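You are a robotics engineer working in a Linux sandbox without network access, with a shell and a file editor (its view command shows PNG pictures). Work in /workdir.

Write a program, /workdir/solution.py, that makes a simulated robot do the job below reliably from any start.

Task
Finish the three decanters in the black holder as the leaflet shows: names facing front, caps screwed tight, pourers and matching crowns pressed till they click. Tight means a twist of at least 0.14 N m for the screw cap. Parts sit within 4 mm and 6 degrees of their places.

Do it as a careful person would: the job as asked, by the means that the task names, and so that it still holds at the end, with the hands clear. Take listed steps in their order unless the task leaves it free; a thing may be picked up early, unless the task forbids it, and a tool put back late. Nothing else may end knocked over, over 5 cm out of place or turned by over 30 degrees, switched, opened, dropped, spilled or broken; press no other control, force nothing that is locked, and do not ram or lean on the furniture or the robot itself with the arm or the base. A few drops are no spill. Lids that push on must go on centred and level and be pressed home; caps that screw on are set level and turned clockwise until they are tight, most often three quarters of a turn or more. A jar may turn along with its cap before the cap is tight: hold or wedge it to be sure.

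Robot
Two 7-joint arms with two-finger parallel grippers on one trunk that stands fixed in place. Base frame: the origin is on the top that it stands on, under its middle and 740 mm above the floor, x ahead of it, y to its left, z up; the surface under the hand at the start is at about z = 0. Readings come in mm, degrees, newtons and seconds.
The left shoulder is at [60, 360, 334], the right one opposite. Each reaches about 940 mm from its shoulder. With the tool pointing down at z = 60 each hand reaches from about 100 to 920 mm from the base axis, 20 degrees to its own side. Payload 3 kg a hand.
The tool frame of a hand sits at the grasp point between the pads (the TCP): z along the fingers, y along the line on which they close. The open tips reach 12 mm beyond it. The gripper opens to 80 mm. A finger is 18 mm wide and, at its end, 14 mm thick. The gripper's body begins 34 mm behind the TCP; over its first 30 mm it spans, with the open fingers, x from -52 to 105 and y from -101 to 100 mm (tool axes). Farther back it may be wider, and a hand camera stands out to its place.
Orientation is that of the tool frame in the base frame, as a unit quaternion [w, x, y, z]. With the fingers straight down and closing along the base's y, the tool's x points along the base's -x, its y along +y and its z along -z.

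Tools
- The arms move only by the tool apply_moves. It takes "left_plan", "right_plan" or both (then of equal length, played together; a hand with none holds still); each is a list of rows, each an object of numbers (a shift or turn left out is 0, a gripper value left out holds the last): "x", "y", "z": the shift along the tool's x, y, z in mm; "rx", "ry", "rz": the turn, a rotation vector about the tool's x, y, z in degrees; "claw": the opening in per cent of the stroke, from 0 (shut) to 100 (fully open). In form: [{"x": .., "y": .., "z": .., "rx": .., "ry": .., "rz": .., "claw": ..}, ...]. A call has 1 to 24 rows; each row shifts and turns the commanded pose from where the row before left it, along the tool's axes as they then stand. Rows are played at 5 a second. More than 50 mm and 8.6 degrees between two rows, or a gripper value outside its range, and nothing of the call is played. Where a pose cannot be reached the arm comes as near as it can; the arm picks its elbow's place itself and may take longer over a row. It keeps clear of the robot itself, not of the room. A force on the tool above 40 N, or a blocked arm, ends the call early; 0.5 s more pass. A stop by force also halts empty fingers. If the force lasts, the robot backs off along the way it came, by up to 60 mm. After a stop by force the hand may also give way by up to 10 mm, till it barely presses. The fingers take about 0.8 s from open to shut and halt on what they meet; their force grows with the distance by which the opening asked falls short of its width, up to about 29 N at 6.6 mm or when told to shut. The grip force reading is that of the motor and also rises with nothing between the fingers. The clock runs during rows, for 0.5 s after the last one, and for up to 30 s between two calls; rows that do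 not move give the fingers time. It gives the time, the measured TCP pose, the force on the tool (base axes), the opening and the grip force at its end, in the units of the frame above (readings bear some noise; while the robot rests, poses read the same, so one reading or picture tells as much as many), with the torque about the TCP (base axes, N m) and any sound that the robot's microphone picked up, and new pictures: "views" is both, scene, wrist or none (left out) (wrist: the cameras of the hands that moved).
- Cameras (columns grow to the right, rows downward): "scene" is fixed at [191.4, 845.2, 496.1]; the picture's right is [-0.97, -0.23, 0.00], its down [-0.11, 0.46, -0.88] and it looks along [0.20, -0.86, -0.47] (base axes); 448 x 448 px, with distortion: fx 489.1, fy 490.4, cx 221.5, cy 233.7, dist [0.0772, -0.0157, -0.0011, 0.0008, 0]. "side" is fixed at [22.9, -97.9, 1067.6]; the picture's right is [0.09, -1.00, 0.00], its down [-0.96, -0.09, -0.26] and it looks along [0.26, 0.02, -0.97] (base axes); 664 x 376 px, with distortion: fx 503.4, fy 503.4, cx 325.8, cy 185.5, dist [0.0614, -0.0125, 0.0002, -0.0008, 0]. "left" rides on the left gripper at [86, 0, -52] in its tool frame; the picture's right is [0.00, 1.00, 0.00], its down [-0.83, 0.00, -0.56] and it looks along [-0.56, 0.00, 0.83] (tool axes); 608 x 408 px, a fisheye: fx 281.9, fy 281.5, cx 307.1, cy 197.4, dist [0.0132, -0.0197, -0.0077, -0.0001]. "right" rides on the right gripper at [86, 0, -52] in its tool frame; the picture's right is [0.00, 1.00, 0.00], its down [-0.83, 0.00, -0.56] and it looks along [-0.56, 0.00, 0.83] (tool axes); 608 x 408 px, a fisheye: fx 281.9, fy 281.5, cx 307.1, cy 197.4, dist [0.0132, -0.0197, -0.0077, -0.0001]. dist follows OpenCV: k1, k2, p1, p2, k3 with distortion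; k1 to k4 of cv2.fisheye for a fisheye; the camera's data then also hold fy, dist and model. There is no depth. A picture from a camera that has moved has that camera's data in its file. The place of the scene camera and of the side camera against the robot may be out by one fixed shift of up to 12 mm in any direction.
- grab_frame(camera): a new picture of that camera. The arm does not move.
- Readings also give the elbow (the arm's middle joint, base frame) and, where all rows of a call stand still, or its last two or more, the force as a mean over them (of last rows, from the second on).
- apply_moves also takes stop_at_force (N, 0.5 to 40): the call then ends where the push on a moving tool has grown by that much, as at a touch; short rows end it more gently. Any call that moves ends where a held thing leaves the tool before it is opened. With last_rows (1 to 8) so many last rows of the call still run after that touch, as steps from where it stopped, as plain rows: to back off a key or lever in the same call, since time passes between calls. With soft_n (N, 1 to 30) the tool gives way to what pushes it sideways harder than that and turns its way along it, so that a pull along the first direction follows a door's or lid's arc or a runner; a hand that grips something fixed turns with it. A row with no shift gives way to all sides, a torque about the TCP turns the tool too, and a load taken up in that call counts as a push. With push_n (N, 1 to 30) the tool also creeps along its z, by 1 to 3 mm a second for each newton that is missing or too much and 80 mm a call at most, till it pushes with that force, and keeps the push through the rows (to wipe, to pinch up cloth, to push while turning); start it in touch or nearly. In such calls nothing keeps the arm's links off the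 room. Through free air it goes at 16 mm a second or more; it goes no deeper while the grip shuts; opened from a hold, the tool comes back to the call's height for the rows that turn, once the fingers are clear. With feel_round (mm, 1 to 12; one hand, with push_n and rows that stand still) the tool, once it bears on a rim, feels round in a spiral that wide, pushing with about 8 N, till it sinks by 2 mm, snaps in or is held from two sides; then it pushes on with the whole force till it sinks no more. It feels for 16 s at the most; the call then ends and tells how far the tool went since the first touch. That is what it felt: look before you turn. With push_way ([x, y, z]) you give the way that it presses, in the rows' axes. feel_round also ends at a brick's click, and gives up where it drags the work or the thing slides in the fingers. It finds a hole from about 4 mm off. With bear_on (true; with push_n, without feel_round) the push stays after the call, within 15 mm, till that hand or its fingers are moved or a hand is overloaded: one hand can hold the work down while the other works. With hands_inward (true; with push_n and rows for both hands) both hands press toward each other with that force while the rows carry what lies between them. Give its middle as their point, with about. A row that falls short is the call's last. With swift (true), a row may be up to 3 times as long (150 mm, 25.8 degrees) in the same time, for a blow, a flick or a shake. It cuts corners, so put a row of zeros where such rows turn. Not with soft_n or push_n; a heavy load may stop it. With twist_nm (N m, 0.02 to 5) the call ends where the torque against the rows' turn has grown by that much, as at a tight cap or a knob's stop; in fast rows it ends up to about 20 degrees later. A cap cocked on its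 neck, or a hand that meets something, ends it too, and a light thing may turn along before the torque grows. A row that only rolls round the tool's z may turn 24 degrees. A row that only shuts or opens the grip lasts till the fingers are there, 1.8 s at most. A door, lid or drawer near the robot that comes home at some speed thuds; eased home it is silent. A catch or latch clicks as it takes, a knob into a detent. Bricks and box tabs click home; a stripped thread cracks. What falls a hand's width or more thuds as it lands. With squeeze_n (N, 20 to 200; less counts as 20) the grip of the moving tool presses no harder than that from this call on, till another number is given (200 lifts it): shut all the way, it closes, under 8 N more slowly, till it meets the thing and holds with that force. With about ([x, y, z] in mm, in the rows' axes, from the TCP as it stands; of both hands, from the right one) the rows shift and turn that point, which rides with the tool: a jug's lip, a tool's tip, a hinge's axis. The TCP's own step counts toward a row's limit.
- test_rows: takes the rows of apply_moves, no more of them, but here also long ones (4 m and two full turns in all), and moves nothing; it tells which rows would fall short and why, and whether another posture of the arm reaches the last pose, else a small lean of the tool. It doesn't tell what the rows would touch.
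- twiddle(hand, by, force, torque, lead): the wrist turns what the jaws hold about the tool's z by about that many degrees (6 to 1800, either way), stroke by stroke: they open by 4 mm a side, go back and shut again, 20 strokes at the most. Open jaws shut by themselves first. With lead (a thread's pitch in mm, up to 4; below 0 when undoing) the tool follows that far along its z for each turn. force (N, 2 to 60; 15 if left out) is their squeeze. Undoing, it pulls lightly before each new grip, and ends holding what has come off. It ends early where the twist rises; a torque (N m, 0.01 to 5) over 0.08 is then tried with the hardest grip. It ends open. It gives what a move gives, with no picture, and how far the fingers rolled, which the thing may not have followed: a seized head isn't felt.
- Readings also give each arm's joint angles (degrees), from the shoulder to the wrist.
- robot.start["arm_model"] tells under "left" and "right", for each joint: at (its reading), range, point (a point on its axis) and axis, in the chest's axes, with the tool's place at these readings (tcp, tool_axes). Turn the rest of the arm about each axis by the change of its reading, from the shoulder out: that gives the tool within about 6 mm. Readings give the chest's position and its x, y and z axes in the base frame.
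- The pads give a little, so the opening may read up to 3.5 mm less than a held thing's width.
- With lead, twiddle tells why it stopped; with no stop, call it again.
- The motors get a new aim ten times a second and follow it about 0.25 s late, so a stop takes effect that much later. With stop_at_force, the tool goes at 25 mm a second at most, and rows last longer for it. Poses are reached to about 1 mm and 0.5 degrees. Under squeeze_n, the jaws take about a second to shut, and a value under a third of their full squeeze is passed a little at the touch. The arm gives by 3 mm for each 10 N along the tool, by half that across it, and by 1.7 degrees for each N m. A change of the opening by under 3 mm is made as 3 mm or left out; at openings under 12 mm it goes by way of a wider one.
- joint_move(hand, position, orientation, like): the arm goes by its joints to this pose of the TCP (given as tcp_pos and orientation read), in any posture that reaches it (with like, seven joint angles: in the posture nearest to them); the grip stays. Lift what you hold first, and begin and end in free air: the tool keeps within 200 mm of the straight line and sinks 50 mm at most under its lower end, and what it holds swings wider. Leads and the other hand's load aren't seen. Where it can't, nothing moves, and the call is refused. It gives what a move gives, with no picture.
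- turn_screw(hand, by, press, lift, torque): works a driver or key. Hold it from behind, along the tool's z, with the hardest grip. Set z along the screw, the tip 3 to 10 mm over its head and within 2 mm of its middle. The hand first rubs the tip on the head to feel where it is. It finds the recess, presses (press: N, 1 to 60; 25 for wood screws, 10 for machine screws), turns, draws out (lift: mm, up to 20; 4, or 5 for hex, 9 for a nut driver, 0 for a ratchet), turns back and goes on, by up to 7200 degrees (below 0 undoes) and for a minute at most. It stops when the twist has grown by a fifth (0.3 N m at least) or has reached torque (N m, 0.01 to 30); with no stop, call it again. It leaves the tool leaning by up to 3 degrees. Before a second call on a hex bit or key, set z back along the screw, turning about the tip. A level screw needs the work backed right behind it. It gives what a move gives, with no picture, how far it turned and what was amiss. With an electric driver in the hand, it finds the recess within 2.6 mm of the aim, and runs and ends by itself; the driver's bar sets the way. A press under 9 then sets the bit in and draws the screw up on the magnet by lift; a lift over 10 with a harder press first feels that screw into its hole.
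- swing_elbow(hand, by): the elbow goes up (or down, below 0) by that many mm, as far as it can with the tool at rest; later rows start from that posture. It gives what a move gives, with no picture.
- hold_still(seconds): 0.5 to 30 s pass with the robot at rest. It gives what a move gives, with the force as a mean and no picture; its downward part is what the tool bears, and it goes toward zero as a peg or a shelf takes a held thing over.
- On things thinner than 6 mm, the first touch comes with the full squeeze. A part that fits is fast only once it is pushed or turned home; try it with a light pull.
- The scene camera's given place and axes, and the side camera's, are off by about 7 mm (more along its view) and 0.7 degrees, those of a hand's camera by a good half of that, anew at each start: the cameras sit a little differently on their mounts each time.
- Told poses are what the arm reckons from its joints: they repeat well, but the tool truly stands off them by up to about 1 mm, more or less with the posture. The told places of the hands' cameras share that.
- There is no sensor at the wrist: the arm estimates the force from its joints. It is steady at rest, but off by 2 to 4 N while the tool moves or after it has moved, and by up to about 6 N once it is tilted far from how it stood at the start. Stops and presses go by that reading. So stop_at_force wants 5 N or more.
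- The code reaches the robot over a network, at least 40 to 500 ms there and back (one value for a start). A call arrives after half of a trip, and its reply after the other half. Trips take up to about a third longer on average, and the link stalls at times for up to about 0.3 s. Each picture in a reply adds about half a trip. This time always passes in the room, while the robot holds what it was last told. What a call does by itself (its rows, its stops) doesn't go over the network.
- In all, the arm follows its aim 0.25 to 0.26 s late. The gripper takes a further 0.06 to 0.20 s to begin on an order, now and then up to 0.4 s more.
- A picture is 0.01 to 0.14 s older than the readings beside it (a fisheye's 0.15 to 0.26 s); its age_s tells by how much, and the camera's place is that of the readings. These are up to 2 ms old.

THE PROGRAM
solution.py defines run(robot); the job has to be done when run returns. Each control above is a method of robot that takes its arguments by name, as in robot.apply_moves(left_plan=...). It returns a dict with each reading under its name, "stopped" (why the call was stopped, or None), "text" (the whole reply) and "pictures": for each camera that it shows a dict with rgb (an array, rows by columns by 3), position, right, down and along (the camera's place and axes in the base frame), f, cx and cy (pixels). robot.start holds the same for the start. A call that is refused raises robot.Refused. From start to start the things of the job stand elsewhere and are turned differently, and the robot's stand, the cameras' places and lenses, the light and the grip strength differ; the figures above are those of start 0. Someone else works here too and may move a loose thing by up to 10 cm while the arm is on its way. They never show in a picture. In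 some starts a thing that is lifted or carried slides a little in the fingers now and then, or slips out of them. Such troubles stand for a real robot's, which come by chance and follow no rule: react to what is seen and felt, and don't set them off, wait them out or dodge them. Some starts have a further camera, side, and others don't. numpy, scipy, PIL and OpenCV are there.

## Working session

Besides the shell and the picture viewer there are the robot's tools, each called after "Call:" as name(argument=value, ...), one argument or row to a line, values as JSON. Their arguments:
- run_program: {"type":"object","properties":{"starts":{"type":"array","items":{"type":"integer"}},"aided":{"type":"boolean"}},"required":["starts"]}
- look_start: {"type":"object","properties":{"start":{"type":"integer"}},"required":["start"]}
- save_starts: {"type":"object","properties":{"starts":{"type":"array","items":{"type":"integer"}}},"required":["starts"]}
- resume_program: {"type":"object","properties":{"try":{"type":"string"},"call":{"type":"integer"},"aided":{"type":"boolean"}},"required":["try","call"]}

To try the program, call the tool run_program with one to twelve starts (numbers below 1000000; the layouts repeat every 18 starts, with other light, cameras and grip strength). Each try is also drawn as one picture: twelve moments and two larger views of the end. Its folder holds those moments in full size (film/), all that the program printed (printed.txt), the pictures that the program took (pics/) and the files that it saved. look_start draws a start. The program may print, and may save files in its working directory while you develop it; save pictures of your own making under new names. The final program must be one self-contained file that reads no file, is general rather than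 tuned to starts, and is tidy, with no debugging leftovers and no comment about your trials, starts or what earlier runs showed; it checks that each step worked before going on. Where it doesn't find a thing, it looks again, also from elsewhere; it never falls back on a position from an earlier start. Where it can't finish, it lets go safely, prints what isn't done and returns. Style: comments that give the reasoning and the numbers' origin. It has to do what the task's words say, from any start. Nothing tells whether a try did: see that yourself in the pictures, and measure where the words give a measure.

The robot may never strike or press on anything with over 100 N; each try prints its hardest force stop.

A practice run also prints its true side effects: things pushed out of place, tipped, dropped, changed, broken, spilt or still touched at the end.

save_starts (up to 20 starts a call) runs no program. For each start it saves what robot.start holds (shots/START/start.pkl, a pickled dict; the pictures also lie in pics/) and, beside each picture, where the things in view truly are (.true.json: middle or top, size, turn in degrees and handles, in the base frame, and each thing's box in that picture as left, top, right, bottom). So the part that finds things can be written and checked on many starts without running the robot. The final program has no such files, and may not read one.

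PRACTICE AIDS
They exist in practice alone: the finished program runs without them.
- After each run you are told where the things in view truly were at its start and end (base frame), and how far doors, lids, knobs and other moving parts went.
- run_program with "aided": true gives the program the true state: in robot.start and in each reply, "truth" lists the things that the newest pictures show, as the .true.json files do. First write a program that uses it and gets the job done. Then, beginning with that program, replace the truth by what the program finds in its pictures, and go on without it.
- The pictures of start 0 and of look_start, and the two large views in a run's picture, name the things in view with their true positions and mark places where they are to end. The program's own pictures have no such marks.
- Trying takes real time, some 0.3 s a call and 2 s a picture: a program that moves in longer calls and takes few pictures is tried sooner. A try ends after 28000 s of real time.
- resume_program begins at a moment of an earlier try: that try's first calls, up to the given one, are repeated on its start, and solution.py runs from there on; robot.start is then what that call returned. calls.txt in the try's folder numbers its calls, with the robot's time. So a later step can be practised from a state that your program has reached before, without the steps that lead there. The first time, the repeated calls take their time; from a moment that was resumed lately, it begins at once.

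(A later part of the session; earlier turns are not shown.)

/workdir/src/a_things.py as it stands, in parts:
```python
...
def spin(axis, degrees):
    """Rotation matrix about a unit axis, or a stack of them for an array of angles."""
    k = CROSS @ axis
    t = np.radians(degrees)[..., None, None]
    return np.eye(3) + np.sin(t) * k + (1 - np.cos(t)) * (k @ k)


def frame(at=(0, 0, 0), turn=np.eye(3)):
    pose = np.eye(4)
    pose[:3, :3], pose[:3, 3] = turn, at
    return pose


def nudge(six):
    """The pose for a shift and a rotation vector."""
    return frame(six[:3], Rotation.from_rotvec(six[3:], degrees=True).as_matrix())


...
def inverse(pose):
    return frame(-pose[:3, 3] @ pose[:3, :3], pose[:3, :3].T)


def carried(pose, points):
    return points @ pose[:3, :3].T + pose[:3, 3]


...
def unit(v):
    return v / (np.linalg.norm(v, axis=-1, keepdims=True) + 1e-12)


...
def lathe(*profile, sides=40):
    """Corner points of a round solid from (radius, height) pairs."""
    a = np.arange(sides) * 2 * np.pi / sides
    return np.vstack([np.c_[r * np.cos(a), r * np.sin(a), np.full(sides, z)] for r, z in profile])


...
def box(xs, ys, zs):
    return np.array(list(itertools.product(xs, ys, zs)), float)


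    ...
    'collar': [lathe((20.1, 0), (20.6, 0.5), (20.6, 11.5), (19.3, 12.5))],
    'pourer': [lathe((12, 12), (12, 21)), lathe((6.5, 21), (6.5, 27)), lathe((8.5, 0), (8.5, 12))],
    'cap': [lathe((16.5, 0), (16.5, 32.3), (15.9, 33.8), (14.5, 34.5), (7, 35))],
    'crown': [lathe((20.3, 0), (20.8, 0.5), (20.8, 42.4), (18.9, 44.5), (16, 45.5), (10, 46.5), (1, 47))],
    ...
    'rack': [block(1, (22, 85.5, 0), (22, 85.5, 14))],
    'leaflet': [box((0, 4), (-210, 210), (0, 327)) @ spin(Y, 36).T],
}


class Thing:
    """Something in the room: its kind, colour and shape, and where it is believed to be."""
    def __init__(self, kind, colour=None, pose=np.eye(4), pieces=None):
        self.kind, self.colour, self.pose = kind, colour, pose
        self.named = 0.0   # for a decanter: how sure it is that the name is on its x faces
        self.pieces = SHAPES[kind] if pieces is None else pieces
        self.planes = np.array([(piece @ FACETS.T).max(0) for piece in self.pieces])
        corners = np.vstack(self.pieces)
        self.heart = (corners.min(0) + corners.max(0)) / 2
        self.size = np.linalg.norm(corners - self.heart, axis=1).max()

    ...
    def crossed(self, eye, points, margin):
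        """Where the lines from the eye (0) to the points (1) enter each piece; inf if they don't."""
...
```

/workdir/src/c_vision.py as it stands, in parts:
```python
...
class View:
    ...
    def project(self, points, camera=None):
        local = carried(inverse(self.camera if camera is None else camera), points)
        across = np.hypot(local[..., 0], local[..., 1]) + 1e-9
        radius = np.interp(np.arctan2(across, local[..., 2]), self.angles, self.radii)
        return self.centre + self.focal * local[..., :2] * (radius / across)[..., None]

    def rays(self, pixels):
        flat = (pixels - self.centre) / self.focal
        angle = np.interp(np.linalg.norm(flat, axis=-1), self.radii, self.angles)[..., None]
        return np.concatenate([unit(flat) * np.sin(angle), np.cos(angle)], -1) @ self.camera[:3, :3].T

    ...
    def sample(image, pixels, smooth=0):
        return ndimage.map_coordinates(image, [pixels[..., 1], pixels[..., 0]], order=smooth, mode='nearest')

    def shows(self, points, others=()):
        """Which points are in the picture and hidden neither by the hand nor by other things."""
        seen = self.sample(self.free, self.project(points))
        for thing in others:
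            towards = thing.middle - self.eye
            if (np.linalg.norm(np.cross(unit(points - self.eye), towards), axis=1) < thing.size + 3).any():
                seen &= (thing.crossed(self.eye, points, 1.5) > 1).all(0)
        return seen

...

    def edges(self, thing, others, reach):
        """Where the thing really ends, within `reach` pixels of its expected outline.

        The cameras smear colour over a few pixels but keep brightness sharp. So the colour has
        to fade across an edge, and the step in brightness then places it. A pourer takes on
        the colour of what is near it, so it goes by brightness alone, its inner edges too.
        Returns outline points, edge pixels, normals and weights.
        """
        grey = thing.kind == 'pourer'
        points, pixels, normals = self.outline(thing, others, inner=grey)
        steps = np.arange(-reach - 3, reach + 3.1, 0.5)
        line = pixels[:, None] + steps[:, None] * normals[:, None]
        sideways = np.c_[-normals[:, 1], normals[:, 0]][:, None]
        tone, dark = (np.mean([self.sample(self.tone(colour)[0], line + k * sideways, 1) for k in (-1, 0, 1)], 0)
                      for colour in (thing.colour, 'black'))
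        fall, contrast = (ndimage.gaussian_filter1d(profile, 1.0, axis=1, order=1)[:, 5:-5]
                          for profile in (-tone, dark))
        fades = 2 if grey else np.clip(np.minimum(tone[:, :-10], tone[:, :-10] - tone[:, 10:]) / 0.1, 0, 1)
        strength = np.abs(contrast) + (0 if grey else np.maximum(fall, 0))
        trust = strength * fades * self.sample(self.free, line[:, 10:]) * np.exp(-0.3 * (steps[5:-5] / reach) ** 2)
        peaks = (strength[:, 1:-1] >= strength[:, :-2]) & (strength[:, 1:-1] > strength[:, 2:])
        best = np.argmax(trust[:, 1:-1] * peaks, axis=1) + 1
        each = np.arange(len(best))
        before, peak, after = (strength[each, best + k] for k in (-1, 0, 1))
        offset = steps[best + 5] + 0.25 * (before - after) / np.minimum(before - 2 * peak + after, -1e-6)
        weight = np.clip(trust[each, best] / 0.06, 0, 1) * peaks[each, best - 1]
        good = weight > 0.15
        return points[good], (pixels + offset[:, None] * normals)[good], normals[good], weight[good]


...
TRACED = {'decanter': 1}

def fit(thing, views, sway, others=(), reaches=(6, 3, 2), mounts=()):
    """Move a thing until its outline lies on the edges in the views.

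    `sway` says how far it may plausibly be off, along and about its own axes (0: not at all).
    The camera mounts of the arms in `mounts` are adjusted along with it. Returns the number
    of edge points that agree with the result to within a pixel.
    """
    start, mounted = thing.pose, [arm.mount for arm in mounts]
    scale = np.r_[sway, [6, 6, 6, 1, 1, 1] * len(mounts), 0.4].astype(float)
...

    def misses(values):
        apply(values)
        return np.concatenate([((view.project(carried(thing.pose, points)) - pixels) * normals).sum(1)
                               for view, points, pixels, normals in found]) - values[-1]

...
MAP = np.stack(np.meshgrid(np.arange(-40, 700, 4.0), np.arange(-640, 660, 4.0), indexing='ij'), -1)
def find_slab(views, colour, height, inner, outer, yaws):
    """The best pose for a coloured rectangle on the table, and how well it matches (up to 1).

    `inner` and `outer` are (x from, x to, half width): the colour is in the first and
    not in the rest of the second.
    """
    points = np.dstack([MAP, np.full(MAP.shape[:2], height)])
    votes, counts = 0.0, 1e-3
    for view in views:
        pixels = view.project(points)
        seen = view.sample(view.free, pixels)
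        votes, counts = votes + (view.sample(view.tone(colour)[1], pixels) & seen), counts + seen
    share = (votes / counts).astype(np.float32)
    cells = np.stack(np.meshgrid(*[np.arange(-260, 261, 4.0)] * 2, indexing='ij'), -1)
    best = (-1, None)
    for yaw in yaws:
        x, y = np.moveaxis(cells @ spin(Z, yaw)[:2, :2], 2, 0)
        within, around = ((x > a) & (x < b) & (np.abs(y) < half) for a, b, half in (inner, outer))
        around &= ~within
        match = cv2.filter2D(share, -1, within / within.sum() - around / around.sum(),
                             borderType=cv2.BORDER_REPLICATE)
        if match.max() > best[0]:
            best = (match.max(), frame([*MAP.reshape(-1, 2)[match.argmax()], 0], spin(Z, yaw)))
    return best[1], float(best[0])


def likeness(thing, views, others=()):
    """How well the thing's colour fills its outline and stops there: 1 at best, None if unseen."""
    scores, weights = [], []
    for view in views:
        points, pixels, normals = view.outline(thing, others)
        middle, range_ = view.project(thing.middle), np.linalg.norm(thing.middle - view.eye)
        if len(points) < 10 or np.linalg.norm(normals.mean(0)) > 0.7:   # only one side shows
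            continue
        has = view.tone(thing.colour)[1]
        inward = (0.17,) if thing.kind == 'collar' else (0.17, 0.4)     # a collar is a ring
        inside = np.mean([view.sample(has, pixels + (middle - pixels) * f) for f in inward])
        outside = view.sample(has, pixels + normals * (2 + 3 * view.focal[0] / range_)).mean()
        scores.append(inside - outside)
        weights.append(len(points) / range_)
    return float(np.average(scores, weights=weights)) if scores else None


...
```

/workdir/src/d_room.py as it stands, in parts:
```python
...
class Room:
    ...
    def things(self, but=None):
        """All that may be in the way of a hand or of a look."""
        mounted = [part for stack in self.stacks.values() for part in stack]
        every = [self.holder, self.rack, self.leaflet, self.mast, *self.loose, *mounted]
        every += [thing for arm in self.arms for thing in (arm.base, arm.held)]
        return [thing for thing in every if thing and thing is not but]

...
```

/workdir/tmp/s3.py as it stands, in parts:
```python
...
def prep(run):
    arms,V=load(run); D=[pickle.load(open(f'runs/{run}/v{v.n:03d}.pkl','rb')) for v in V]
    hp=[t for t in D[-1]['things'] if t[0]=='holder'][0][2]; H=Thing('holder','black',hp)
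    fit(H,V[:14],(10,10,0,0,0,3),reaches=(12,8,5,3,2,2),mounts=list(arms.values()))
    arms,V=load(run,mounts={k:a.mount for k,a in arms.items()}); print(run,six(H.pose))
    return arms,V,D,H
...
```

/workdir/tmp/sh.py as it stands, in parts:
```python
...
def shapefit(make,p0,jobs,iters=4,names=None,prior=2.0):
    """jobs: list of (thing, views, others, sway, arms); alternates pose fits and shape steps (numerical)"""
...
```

View /workdir/tmp/a.png

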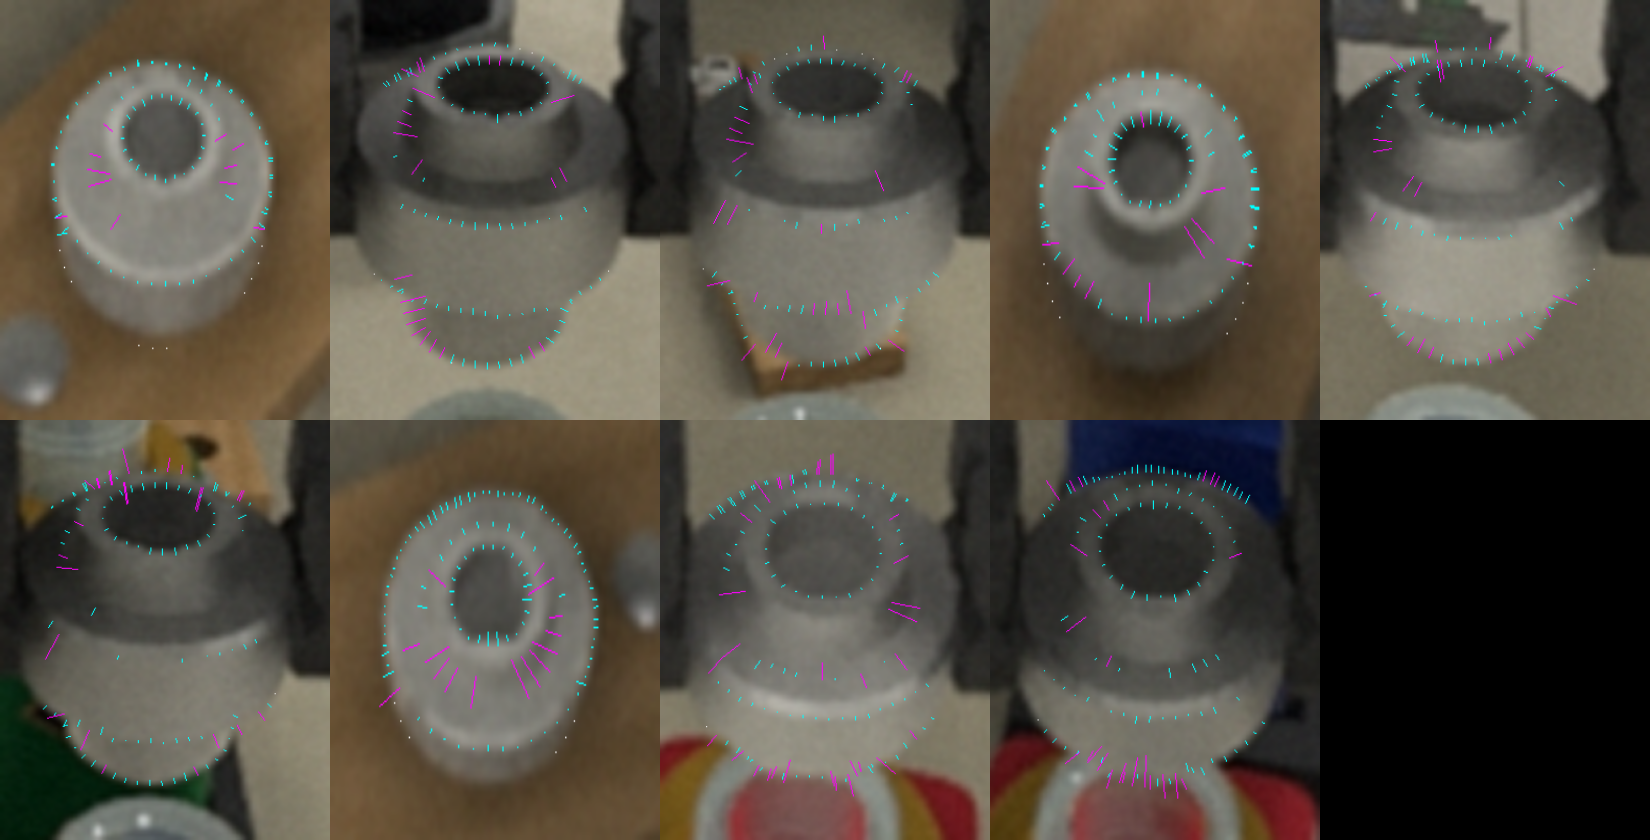

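```bash
cd /workdir; python3 - <<'E'
p='src/a_things.py'; s=open(p).read()
s=s.replace("""    'pourer': [lathe((12, 12), (12, 21)), lathe((6.5, 21), (6.5, 27)), lathe((8.5, 0), (8.5, 12))],
""","""    'pourer': [lathe((12, 11), (12, 20.9)), lathe((7.6, 20.9), (6.2, 26.2)), lathe((7.7, 0), (9, 11))],
""")
s=s.replace("""    'leaflet': [box((0, 4), (-210, 210), (0, 327)) @ spin(Y, 36).T],
}
""","""    'leaflet': [box((0, 4), (-210, 210), (0, 327)) @ spin(Y, 36).T],
}
POURER_RINGS = [lathe((4.5, 26.2)), lathe((12, 20.9))]   # its bore and its shoulder
""")
s=s.replace("""        self.named = 0.0   # for a decanter: how sure it is that the name is on its x faces
""","""        self.named = 0.0   # for a decanter: how sure it is that the name is on its x faces
        self.tried = 0     # how often a hand has gone for it
""")
open(p,'w').write(s)

p='src/c_vision.py'; s=open(p).read()
a=s.index("    def shows(self"); b=s.index("    def edges(self")
s=s[:a]+'''    def first_hit(self, points, things):
        """Where the lines from the eye (0) through the points (1) first meet a thing; inf if never."""
        first = np.full(len(points), np.inf)
        for thing in things:
            towards = thing.middle - self.eye
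            if (np.linalg.norm(np.cross(unit(points - self.eye), towards), axis=1) < thing.size + 3).any():
                first = np.minimum(first, thing.crossed(self.eye, points, 1.5).min(0))
        return first

    def shows(self, points, others=()):
        """Which points are in the picture and hidden neither by the hand nor by other things."""
        return self.sample(self.free, self.project(points)) & (self.first_hit(points, others) > 1)

    def outline(self, thing, others=(), rings=()):
        """Visible points on a thing's outline, their pixels, and the outward normals there.

        If `rings` on its surface are given, they count too, and so do all its inner outlines.
        """
        ahead = unit(thing.middle - self.eye)
        right = unit(np.cross(ahead, [0.31, 0.57, 0.76]))   # any direction off the line of sight
        axes = np.array([right, np.cross(ahead, right), ahead])
        points, tangents = [], []
        for index, piece in enumerate([*thing.pieces[:TRACED.get(thing.kind)], *rings]):
            corners = carried(thing.pose, piece)
            local = (corners - self.eye) @ axes.T
            flat = (local[:, :2] / np.maximum(local[:, 2:], 1) * self.focal).astype(np.float32)
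            loop = cv2.convexHull(flat, returnPoints=False)[:, 0]
            loop = np.r_[loop, loop[0]]
            run = np.r_[0, np.cumsum(np.linalg.norm(np.diff(flat[loop], axis=0), axis=1))]
            marks = np.linspace(0, run[-1], int(np.clip(run[-1] / 3, 24, 200)), endpoint=False)
            on = np.stack([np.interp(marks, run, corners[loop, k]) for k in range(3)], 1)
            along = np.diff(corners[loop], axis=0)[np.searchsorted(run, marks, 'right') - 1]
            if rings:
                clear = (thing.crossed(self.eye, on, -0.7) > 1).all(0)
            else:
                clear = np.isinf(np.delete(thing.crossed(self.eye, on, 0.7), index, axis=0)).all(0)
            points.append(on[clear])
            tangents.append(unit(along[clear]))
        points, tangents = np.vstack(points), np.vstack(tangents)
        seen = self.shows(points, others)
        pixels = self.project(points[seen])
        along = unit(self.project(points[seen] + 0.1 * tangents[seen]) - pixels)
        return points[seen], pixels, np.c_[along[:, 1], -along[:, 0]]

'''+s[b:]
s=s.replace("self.outline(thing, others, inner=grey)","self.outline(thing, others, POURER_RINGS if grey else ())")
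a=s.index("def fit(thing"); b=s.index("    def misses(values)")
s=s[:a]+'''def fit(thing, views, sway, others=(), reaches=(6, 3, 2), pivot=None, mounts=()):
    """Move a thing until its outline lies on the edges in the views.

    `sway` says how far it may plausibly be off, along and about the axes of the pivot, or
    its own (0: not at all). The camera mounts of the arms in `mounts` are adjusted along with
    it. The last unknown is a swelling of the whole outline, as blur and glare cause it.
    Returns the number of edge points that agree with the result to within a pixel.
    """
    pivot = thing.pose if pivot is None else pivot
    within, mounted = inverse(pivot) @ thing.pose, [arm.mount for arm in mounts]
    scale = np.r_[sway, [6, 6, 6, 1, 1, 1] * len(mounts), 0.4].astype(float)
    state, loose = np.zeros(len(scale)), np.flatnonzero(scale)

    def apply(values):
        thing.pose = pivot @ nudge(values[:6]) @ within
        for k, arm in enumerate(mounts):
            arm.mount = mounted[k] @ nudge(values[6 * k + 6:6 * k + 12])

'''+s[b:]
s=s.replace("    votes, counts = 0.0, 1e-3\n","    votes, counts = np.zeros(MAP.shape[:2]), 1e-3\n")
s=s.replace('''        outside = view.sample(has, pixels + normals * (2 + 3 * view.focal[0] / range_)).mean()
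        scores.append(inside - outside)
''','''        beside = pixels + normals * (2 + 3 * view.focal[0] / range_)
        alike = [other for other in others if other.colour == thing.colour]
        bare = np.isinf(view.first_hit(view.eye + view.rays(beside), alike))
        scores.append(inside - (view.sample(has, beside) & bare).sum() / max(bare.sum(), 1))
''')
open(p,'w').write(s)
E
cat > tmp/s10.py <<'E'
exec(open('tmp/s3.py').read().split("if __name__")[0])
np.set_printoptions(suppress=True,precision=1,linewidth=200)
rng=np.random.default_rng(0)
def meas(part,v,o,tool,hold,starts,reaches):
    axis=(tool@hold)[:3,2]; y=unit(tool[:3,1]-axis*(tool[:3,1]@axis)); pivot=frame(tool[:3,3],np.c_[np.cross(y,axis),y,axis])
    best=None
    for st in starts:
        part.pose=pivot@nudge(np.array(st,float))@inverse(pivot)@tool@hold
        n=fit(part,[v],(4,1,4,.3,6,3*(part.kind=='decanter')),o,reaches,pivot)
        if best is None or n>best[0]: best=(n,part.pose)
    part.pose=best[1]; return best[0],pivot
for run in ('016_start4','016_start0'):
    arms,V,D,H=prep(run)
    for v,d in zip(V,D):
        if not d['held'] or v.n>72: continue
        th=[Thing(*t) for t in d['things']]; part=[t for t in th if np.allclose(t.pose,d['pose']@d['hold'])][0]; o=[x for x in th if x is not part]
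        p0=part.pose; t0=time.time(); n,pv=meas(part,v,o,d['pose'],d['hold'],[[0]*6],(10,5,3,2)); p1=part.pose; t1=time.time()-t0
        out=f'{v.n} {part} n {n}/{len(part.miss)}/{len(v.outline(part,o,POURER_RINGS if part.kind=="pourer" else ())[0])} {np.array(six(inverse(pv)@p1@inverse(p0)@pv))} foot {(p1-p0)[:3,3]@pv[:3,:3]} {t1:.2f}s |'
        for k in range(4):
            e=rng.uniform(-1,1,6)*[5,0,6,0,12,6*(part.kind=='decanter')]; h=inverse(d['pose'])@pv@nudge(e)@inverse(pv)@p1
            n2,_=meas(part,v,o,d['pose'],h,[[0]*6],(20,14,10,5,3,2)); out+=f' {n2}:{np.linalg.norm((part.pose-p1)[:3,3]):.1f}'
        print(out)
E
python3 tmp/s10.py
```

```text
016_start4 [295.04, 60.05, 0.0, 0.0, 0.0, 0.01]
16 green decanter n 110/114/119 [-0.4  0.2 -0.2  0.1 -0.1  0.2] foot [-0.2  0.4 -0.2] 0.06s | 82:4.6 74:5.5 81:5.2 79:4.9
19 blue decanter n 105/127/128 [-1.7  0.9 -1.  -0.4  0.4  3.2] foot [-2.6 -0.  -1. ] 0.06s | 108:0.7 107:0.3 104:0.6 109:0.5
22 red decanter n 97/99/99 [ 0.4  0.   0.1 -0.2  0.2 -0.9] foot [ 0.  -0.3  0.1] 0.06s | 95:1.9 96:1.0 93:2.7 96:0.8
25 collar n 79/79/79 [-2.2  0.   0.8 -0.   0.5  0. ] foot [-2.3  0.   0.8] 0.05s | 79:0.2 79:0.0 79:0.1 79:0.2
26 collar n 75/76/80 [-1.9 -0.   0.6  0.   0.5  0. ] foot [-2.  -0.   0.6] 0.06s | 75:0.4 75:0.1 74:0.4 75:0.3
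29 collar n 75/75/76 [-2.9  0.3  0.5  0.1  0.3 -0. ] foot [-3.   0.3  0.5] 0.06s | 75:0.4 75:0.1 75:0.0 75:0.1
30 collar n 74/74/76 [-2.9  0.2  0.4  0.   0.2  0. ] foot [-2.9  0.3  0.4] 0.06s | 74:0.0 74:0.2 74:0.1 74:0.2
33 collar n 69/74/76 [-1.   0.2  0.4 -0.1  0.4  0. ] foot [-1.1  0.2  0.4] 0.06s | 69:0.2 69:0.1 69:0.2 69:0.1
34 collar n 67/74/75 [-1.   0.2  0.4 -0.   0.3  0. ] foot [-1.1  0.2  0.4] 0.05s | 66:0.1 66:0.2 66:0.2 66:0.1
37 pourer n 103/119/134 [ 0.1 -0.1 -0.6 -0.  -1.2  0. ] foot [ 0.6 -0.1 -0.6] 0.07s | 71:24.8 103:0.3 69:8.0 103:0.1
38 pourer n 55/101/124 [ 4.8  0.  -3.7  0.   5.9 -0. ] foot [ 2.   0.  -3.6] 0.07s | 53:5.7 56:6.8 23:10.2 63:3.8
41 pourer n 104/128/141 [ 1.2 -0.1 -0.5 -0.  -1.1  0. ] foot [ 1.7 -0.1 -0.5] 0.07s | 91:0.0 74:1.8 55:7.1 55:5.0
42 pourer n 71/112/127 [ 3.2 -0.1 -1.2  0.   3.   0. ] foot [ 1.7 -0.1 -1.1] 0.05s | 69:1.5 46:9.5 66:3.6 52:8.6
45 pourer n 68/106/141 [ 4.2 -0.3 -6.4 -0.  10.2 -0. ] foot [-1.1 -0.3 -5.9] 0.07s | 71:1.5 52:13.2 69:3.0 41:8.8
46 pourer n 115/130/144 [-1.2 -0.3  0.4 -0.1 -0.7 -0. ] foot [-0.8 -0.3  0.4] 0.07s | 67:18.1 64:13.2 81:5.9 111:0.4
49 cap n 77/78/79 [-1.  -0.1  1.2 -0.  -0.4  0. ] foot [-0.8 -0.1  1.2] 0.06s | 76:0.3 77:0.1 77:0.2 76:0.3
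50 cap n 77/77/80 [-1.2 -0.1  1.3  0.  -0.8  0. ] foot [-0.8 -0.1  1.3] 0.06s | 75:0.1 75:0.2 76:0.2 76:0.2
53 cap n 72/75/81 [-1.8 -0.   1.5  0.  -1.9  0. ] foot [-0.9 -0.   1.5] 0.06s | 72:0.3 71:0.1 73:0.1 73:0.1
54 cap n 58/63/80 [-0.6  0.2  1.4  0.   1.7 -0. ] foot [-1.5  0.2  1.4] 0.06s | 60:0.1 62:0.5 60:0.1 61:0.2
57 cap n 72/73/75 [-0.9 -0.   1.4 -0.  -1.   0. ] foot [-0.4 -0.   1.4] 0.06s | 72:0.7 71:1.0 71:0.1 71:1.0
58 cap n 55/58/75 [-0.5 -0.   1.1  0.  -0.1 -0. ] foot [-0.5 -0.   1.1] 0.06s | 55:0.1 55:0.3 55:0.1 54:0.6
61 green crown n 92/103/114 [-1.9 -0.   0.6 -0.1 -1.5 -0. ] foot [-1.  -0.1  0.6] 0.06s | 87:0.7 95:0.1 54:5.1 68:2.7
62 green crown n 88/94/116 [-0.8 -0.  -0.2 -0.   0.2 -0. ] foot [-0.9 -0.  -0.2] 0.06s | 88:0.2 89:0.1 86:0.1 91:0.1
65 blue crown n 93/103/104 [-1.1  0.3 -0.3  0.   1.  -0. ] foot [-1.7  0.3 -0.3] 0.06s | 96:0.2 93:0.1 94:0.2 93:0.2
66 blue crown n 100/102/105 [-1.1  0.1  0.2 -0.   1.6  0. ] foot [-2.1  0.1  0.2] 0.04s | 98:0.1 100:0.1 100:0.3 98:0.3
69 red crown n 98/100/103 [-0.7  0.1 -0.3  0.   0.2  0. ] foot [-0.8  0.1 -0.3] 0.05s | 98:0.1 97:0.1 99:0.1 97:0.2
70 red crown n 95/101/103 [-2.   0.2  0.7 -0.  -1.8 -0. ] foot [-0.9  0.2  0.7] 0.06s | 95:0.1 95:0.2 95:0.2 95:0.1
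71 red crown n 97/99/103 [ 0.6  0.1 -1.   0.   0.3 -0. ] foot [ 0.4  0.2 -1. ] 0.05s | 99:0.1 96:0.2 97:0.1 101:0.2
72 red crown n 99/101/103 [-0.8  0.2  0.1 -0.1 -2.1 -0. ] foot [0.4 0.2 0. ] 0.05s | 98:0.1 98:0.0 100:0.1 97:0.1
016_start0 [294.96, -39.97, 0.0, 0.0, 0.0, -0.07]
17 green decanter n 116/120/130 [-1.3  0.4 -0.8  0.  -0.1  1.1] foot [-1.1  0.5 -0.8] 0.06s | 114:0.6 115:0.2 118:0.2 115:0.4
20 blue decanter n 111/112/154 [-4.   0.1 -0.5  0.1 -0.2  1. ] foot [-3.4  0.3 -0.5] 0.05s | 38:18.8 109:0.1 110:0.2 97:0.4
21 blue decanter n 103/118/154 [-0.9  0.1 -0.3  0.2 -0.4  0.3] foot [ 0.1  0.5 -0.3] 0.04s | 100:0.1 42:17.4 39:16.4 75:8.5
24 red decanter n 111/127/129 [-0.3  0.6 -0.5 -0.4  0.3  0.2] foot [-0.8 -0.3 -0.5] 0.04s | 101:0.6 103:0.3 112:0.5 113:1.2
27 collar n 76/78/80 [-2.   0.6  0.7 -0.  -1.2  0. ] foot [-1.6  0.5  0.7] 0.04s | 76:0.2 76:0.1 75:0.1 75:0.5
28 collar n 75/76/80 [-1.9  0.6  1.   0.  -0.2 -0. ] foot [-1.8  0.6  1. ] 0.05s | 75:0.1 75:0.2 75:0.1 75:0.1
32 collar n 71/72/74 [-1.3  0.5  0.5  0.   0.1 -0. ] foot [-1.3  0.5  0.5] 0.04s | 72:0.1 72:0.3 71:0.2 72:0.1
33 collar n 70/70/74 [-1.7  0.7  0.8 -0.   0.6 -0. ] foot [-1.9  0.7  0.8] 0.03s | 70:0.0 70:0.1 70:0.0 70:0.1
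36 collar n 75/77/80 [-1.9  0.6  1.3  0.  -0.1 -0. ] foot [-1.8  0.6  1.3] 0.03s | 75:0.2 75:0.0 75:0.5 75:0.3
37 collar n 74/74/79 [-2.   0.7  1.6  0.1  0.6  0. ] foot [-2.1  0.7  1.6] 0.03s | 74:0.1 74:0.0 75:0.4 73:0.4
```

```bash
cd /workdir; cat > tmp/s11.py <<'E'
exec(open('tmp/s3.py').read().split("if __name__")[0])
R=[prep(r) for r in ('016_start4','016_start0')]
def jobs(kind):
    out=[]
    for arms,V,D,H in R:
        for k,(v,d) in enumerate(zip(V,D)):
            if not d['held'] or d['held'][0]!=kind or v.n>70 or (kind=='decanter' and D[k-1]['held']): continue
            th=[Thing(*t) for t in d['things']]; part=[t for t in th if np.allclose(t.pose,d['pose']@d['hold'])][0]
            part.p0=part.pose
            out.append((part,[v],[x for x in th if x is not part],(2,2,.05,0.05,0.05,3*(kind=='decanter')),[]))
    return out
def go(kind,mk,p0):
    J=jobs(kind); print(kind,len(J)); shapefit(mk,p0,J,iters=5,prior=1)
    print([((j[0].pose-j[0].p0)[:3,3]@j[1][0].tool[:3,:3]).round(1).tolist()+[round(float(j[0].bias),2)] for j in J])
go('collar',lambda p:[lathe((p[0]-p[3],0),(p[0],p[3]),(p[0],p[1]-p[2]),(p[0]-p[2],p[1]))],[21,12,.7,.5])
go('cap',lambda p:[lathe((p[0]-p[5],0),(p[0],p[5]),(p[0],p[1]),(p[2],p[1]+1.5),(p[3],p[1]+2.2),(7,p[4]))],[16.5,32.3,15.9,14.5,35,.3])
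go('crown',lambda p:[lathe((p[0]-p[5],0),(p[0],p[5]),(p[0],p[1]),(p[2],p[1]+2.1),(p[3],p[1]+3),(10,p[4]),(1,p[4]+.5))],[21,42.4,19.2,17,46.5,.5])
E
python3 tmp/s11.py
```

```text
016_start4 [295.04, 60.05, 0.0, 0.0, 0.0, 0.01]
016_start0 [294.96, -39.97, 0.0, 0.0, 0.0, -0.07]
collar 12
0 [20.93 11.97  0.5   0.42] med 0.168
1 [20.91 11.98  0.45  0.41] med 0.164
2 [20.9  11.98  0.44  0.41] med 0.169
3 [20.9  11.98  0.43  0.42] med 0.169
4 [20.9  11.98  0.42  0.42] med 0.167
  sd [0.04 0.07 0.1  0.11]
[[0.5, -0.1, -0.1, -0.29], [0.7, -0.1, -0.1, -0.1], [2.0, 0.3, -0.2, 0.1], [2.1, 0.2, -0.2, 0.17], [0.0, 0.2, 0.0, 0.1], [0.0, 0.2, -0.0, 0.0], [1.0, 0.5, 0.3, -0.05], [0.9, 0.6, 0.2, -0.01], [0.5, 0.6, 0.0, 0.17], [0.6, 0.7, 0.0, 0.09], [0.8, 0.6, 0.2, -0.11], [0.8, 0.6, 0.2, -0.13]]
cap 6
0 [16.75 32.78 15.97 14.77 35.    0.24] med 1.116
1 [16.74 32.94 16.02 14.81 35.    0.32] med 0.306
2 [16.71 33.03 16.05 14.83 35.    0.46] med 0.231
3 [16.68 33.1  16.06 14.84 35.    0.58] med 0.221
4 [16.66 33.15 16.07 14.85 35.    0.68] med 0.214
  sd [0.05 0.13 0.11 0.15 0.4  0.24]
[[0.3, -0.2, -0.0, -0.0], [0.2, -0.1, -0.0, 0.06], [0.3, -0.0, -0.0, -0.1], [0.4, 0.2, 0.0, -0.2], [0.1, -0.1, 0.0, 0.11], [0.1, -0.0, 0.0, 0.1]]
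crown 6
0 [20.82 42.32 19.24 17.03 46.5   0.32] med 0.531
1 [20.78 42.2  19.37 17.21 46.5   0.31] med 0.353
2 [20.77 42.08 19.5  17.4  46.5   0.34] med 0.33
3 [20.76 41.99 19.62 17.56 46.5   0.35] med 0.324
4 [20.76 41.89 19.74 17.67 46.5   0.36] med 0.31
  sd [0.06 0.12 0.14 0.28 0.4  0.21]
[[0.8, -0.1, -0.1, 0.07], [0.9, -0.0, -0.1, 0.04], [1.7, 0.3, 0.2, 0.09], [1.5, 0.1, 0.1, -0.25], [1.1, 0.1, 0.1, 0.43], [0.6, 0.2, 0.0, -0.34]]
```

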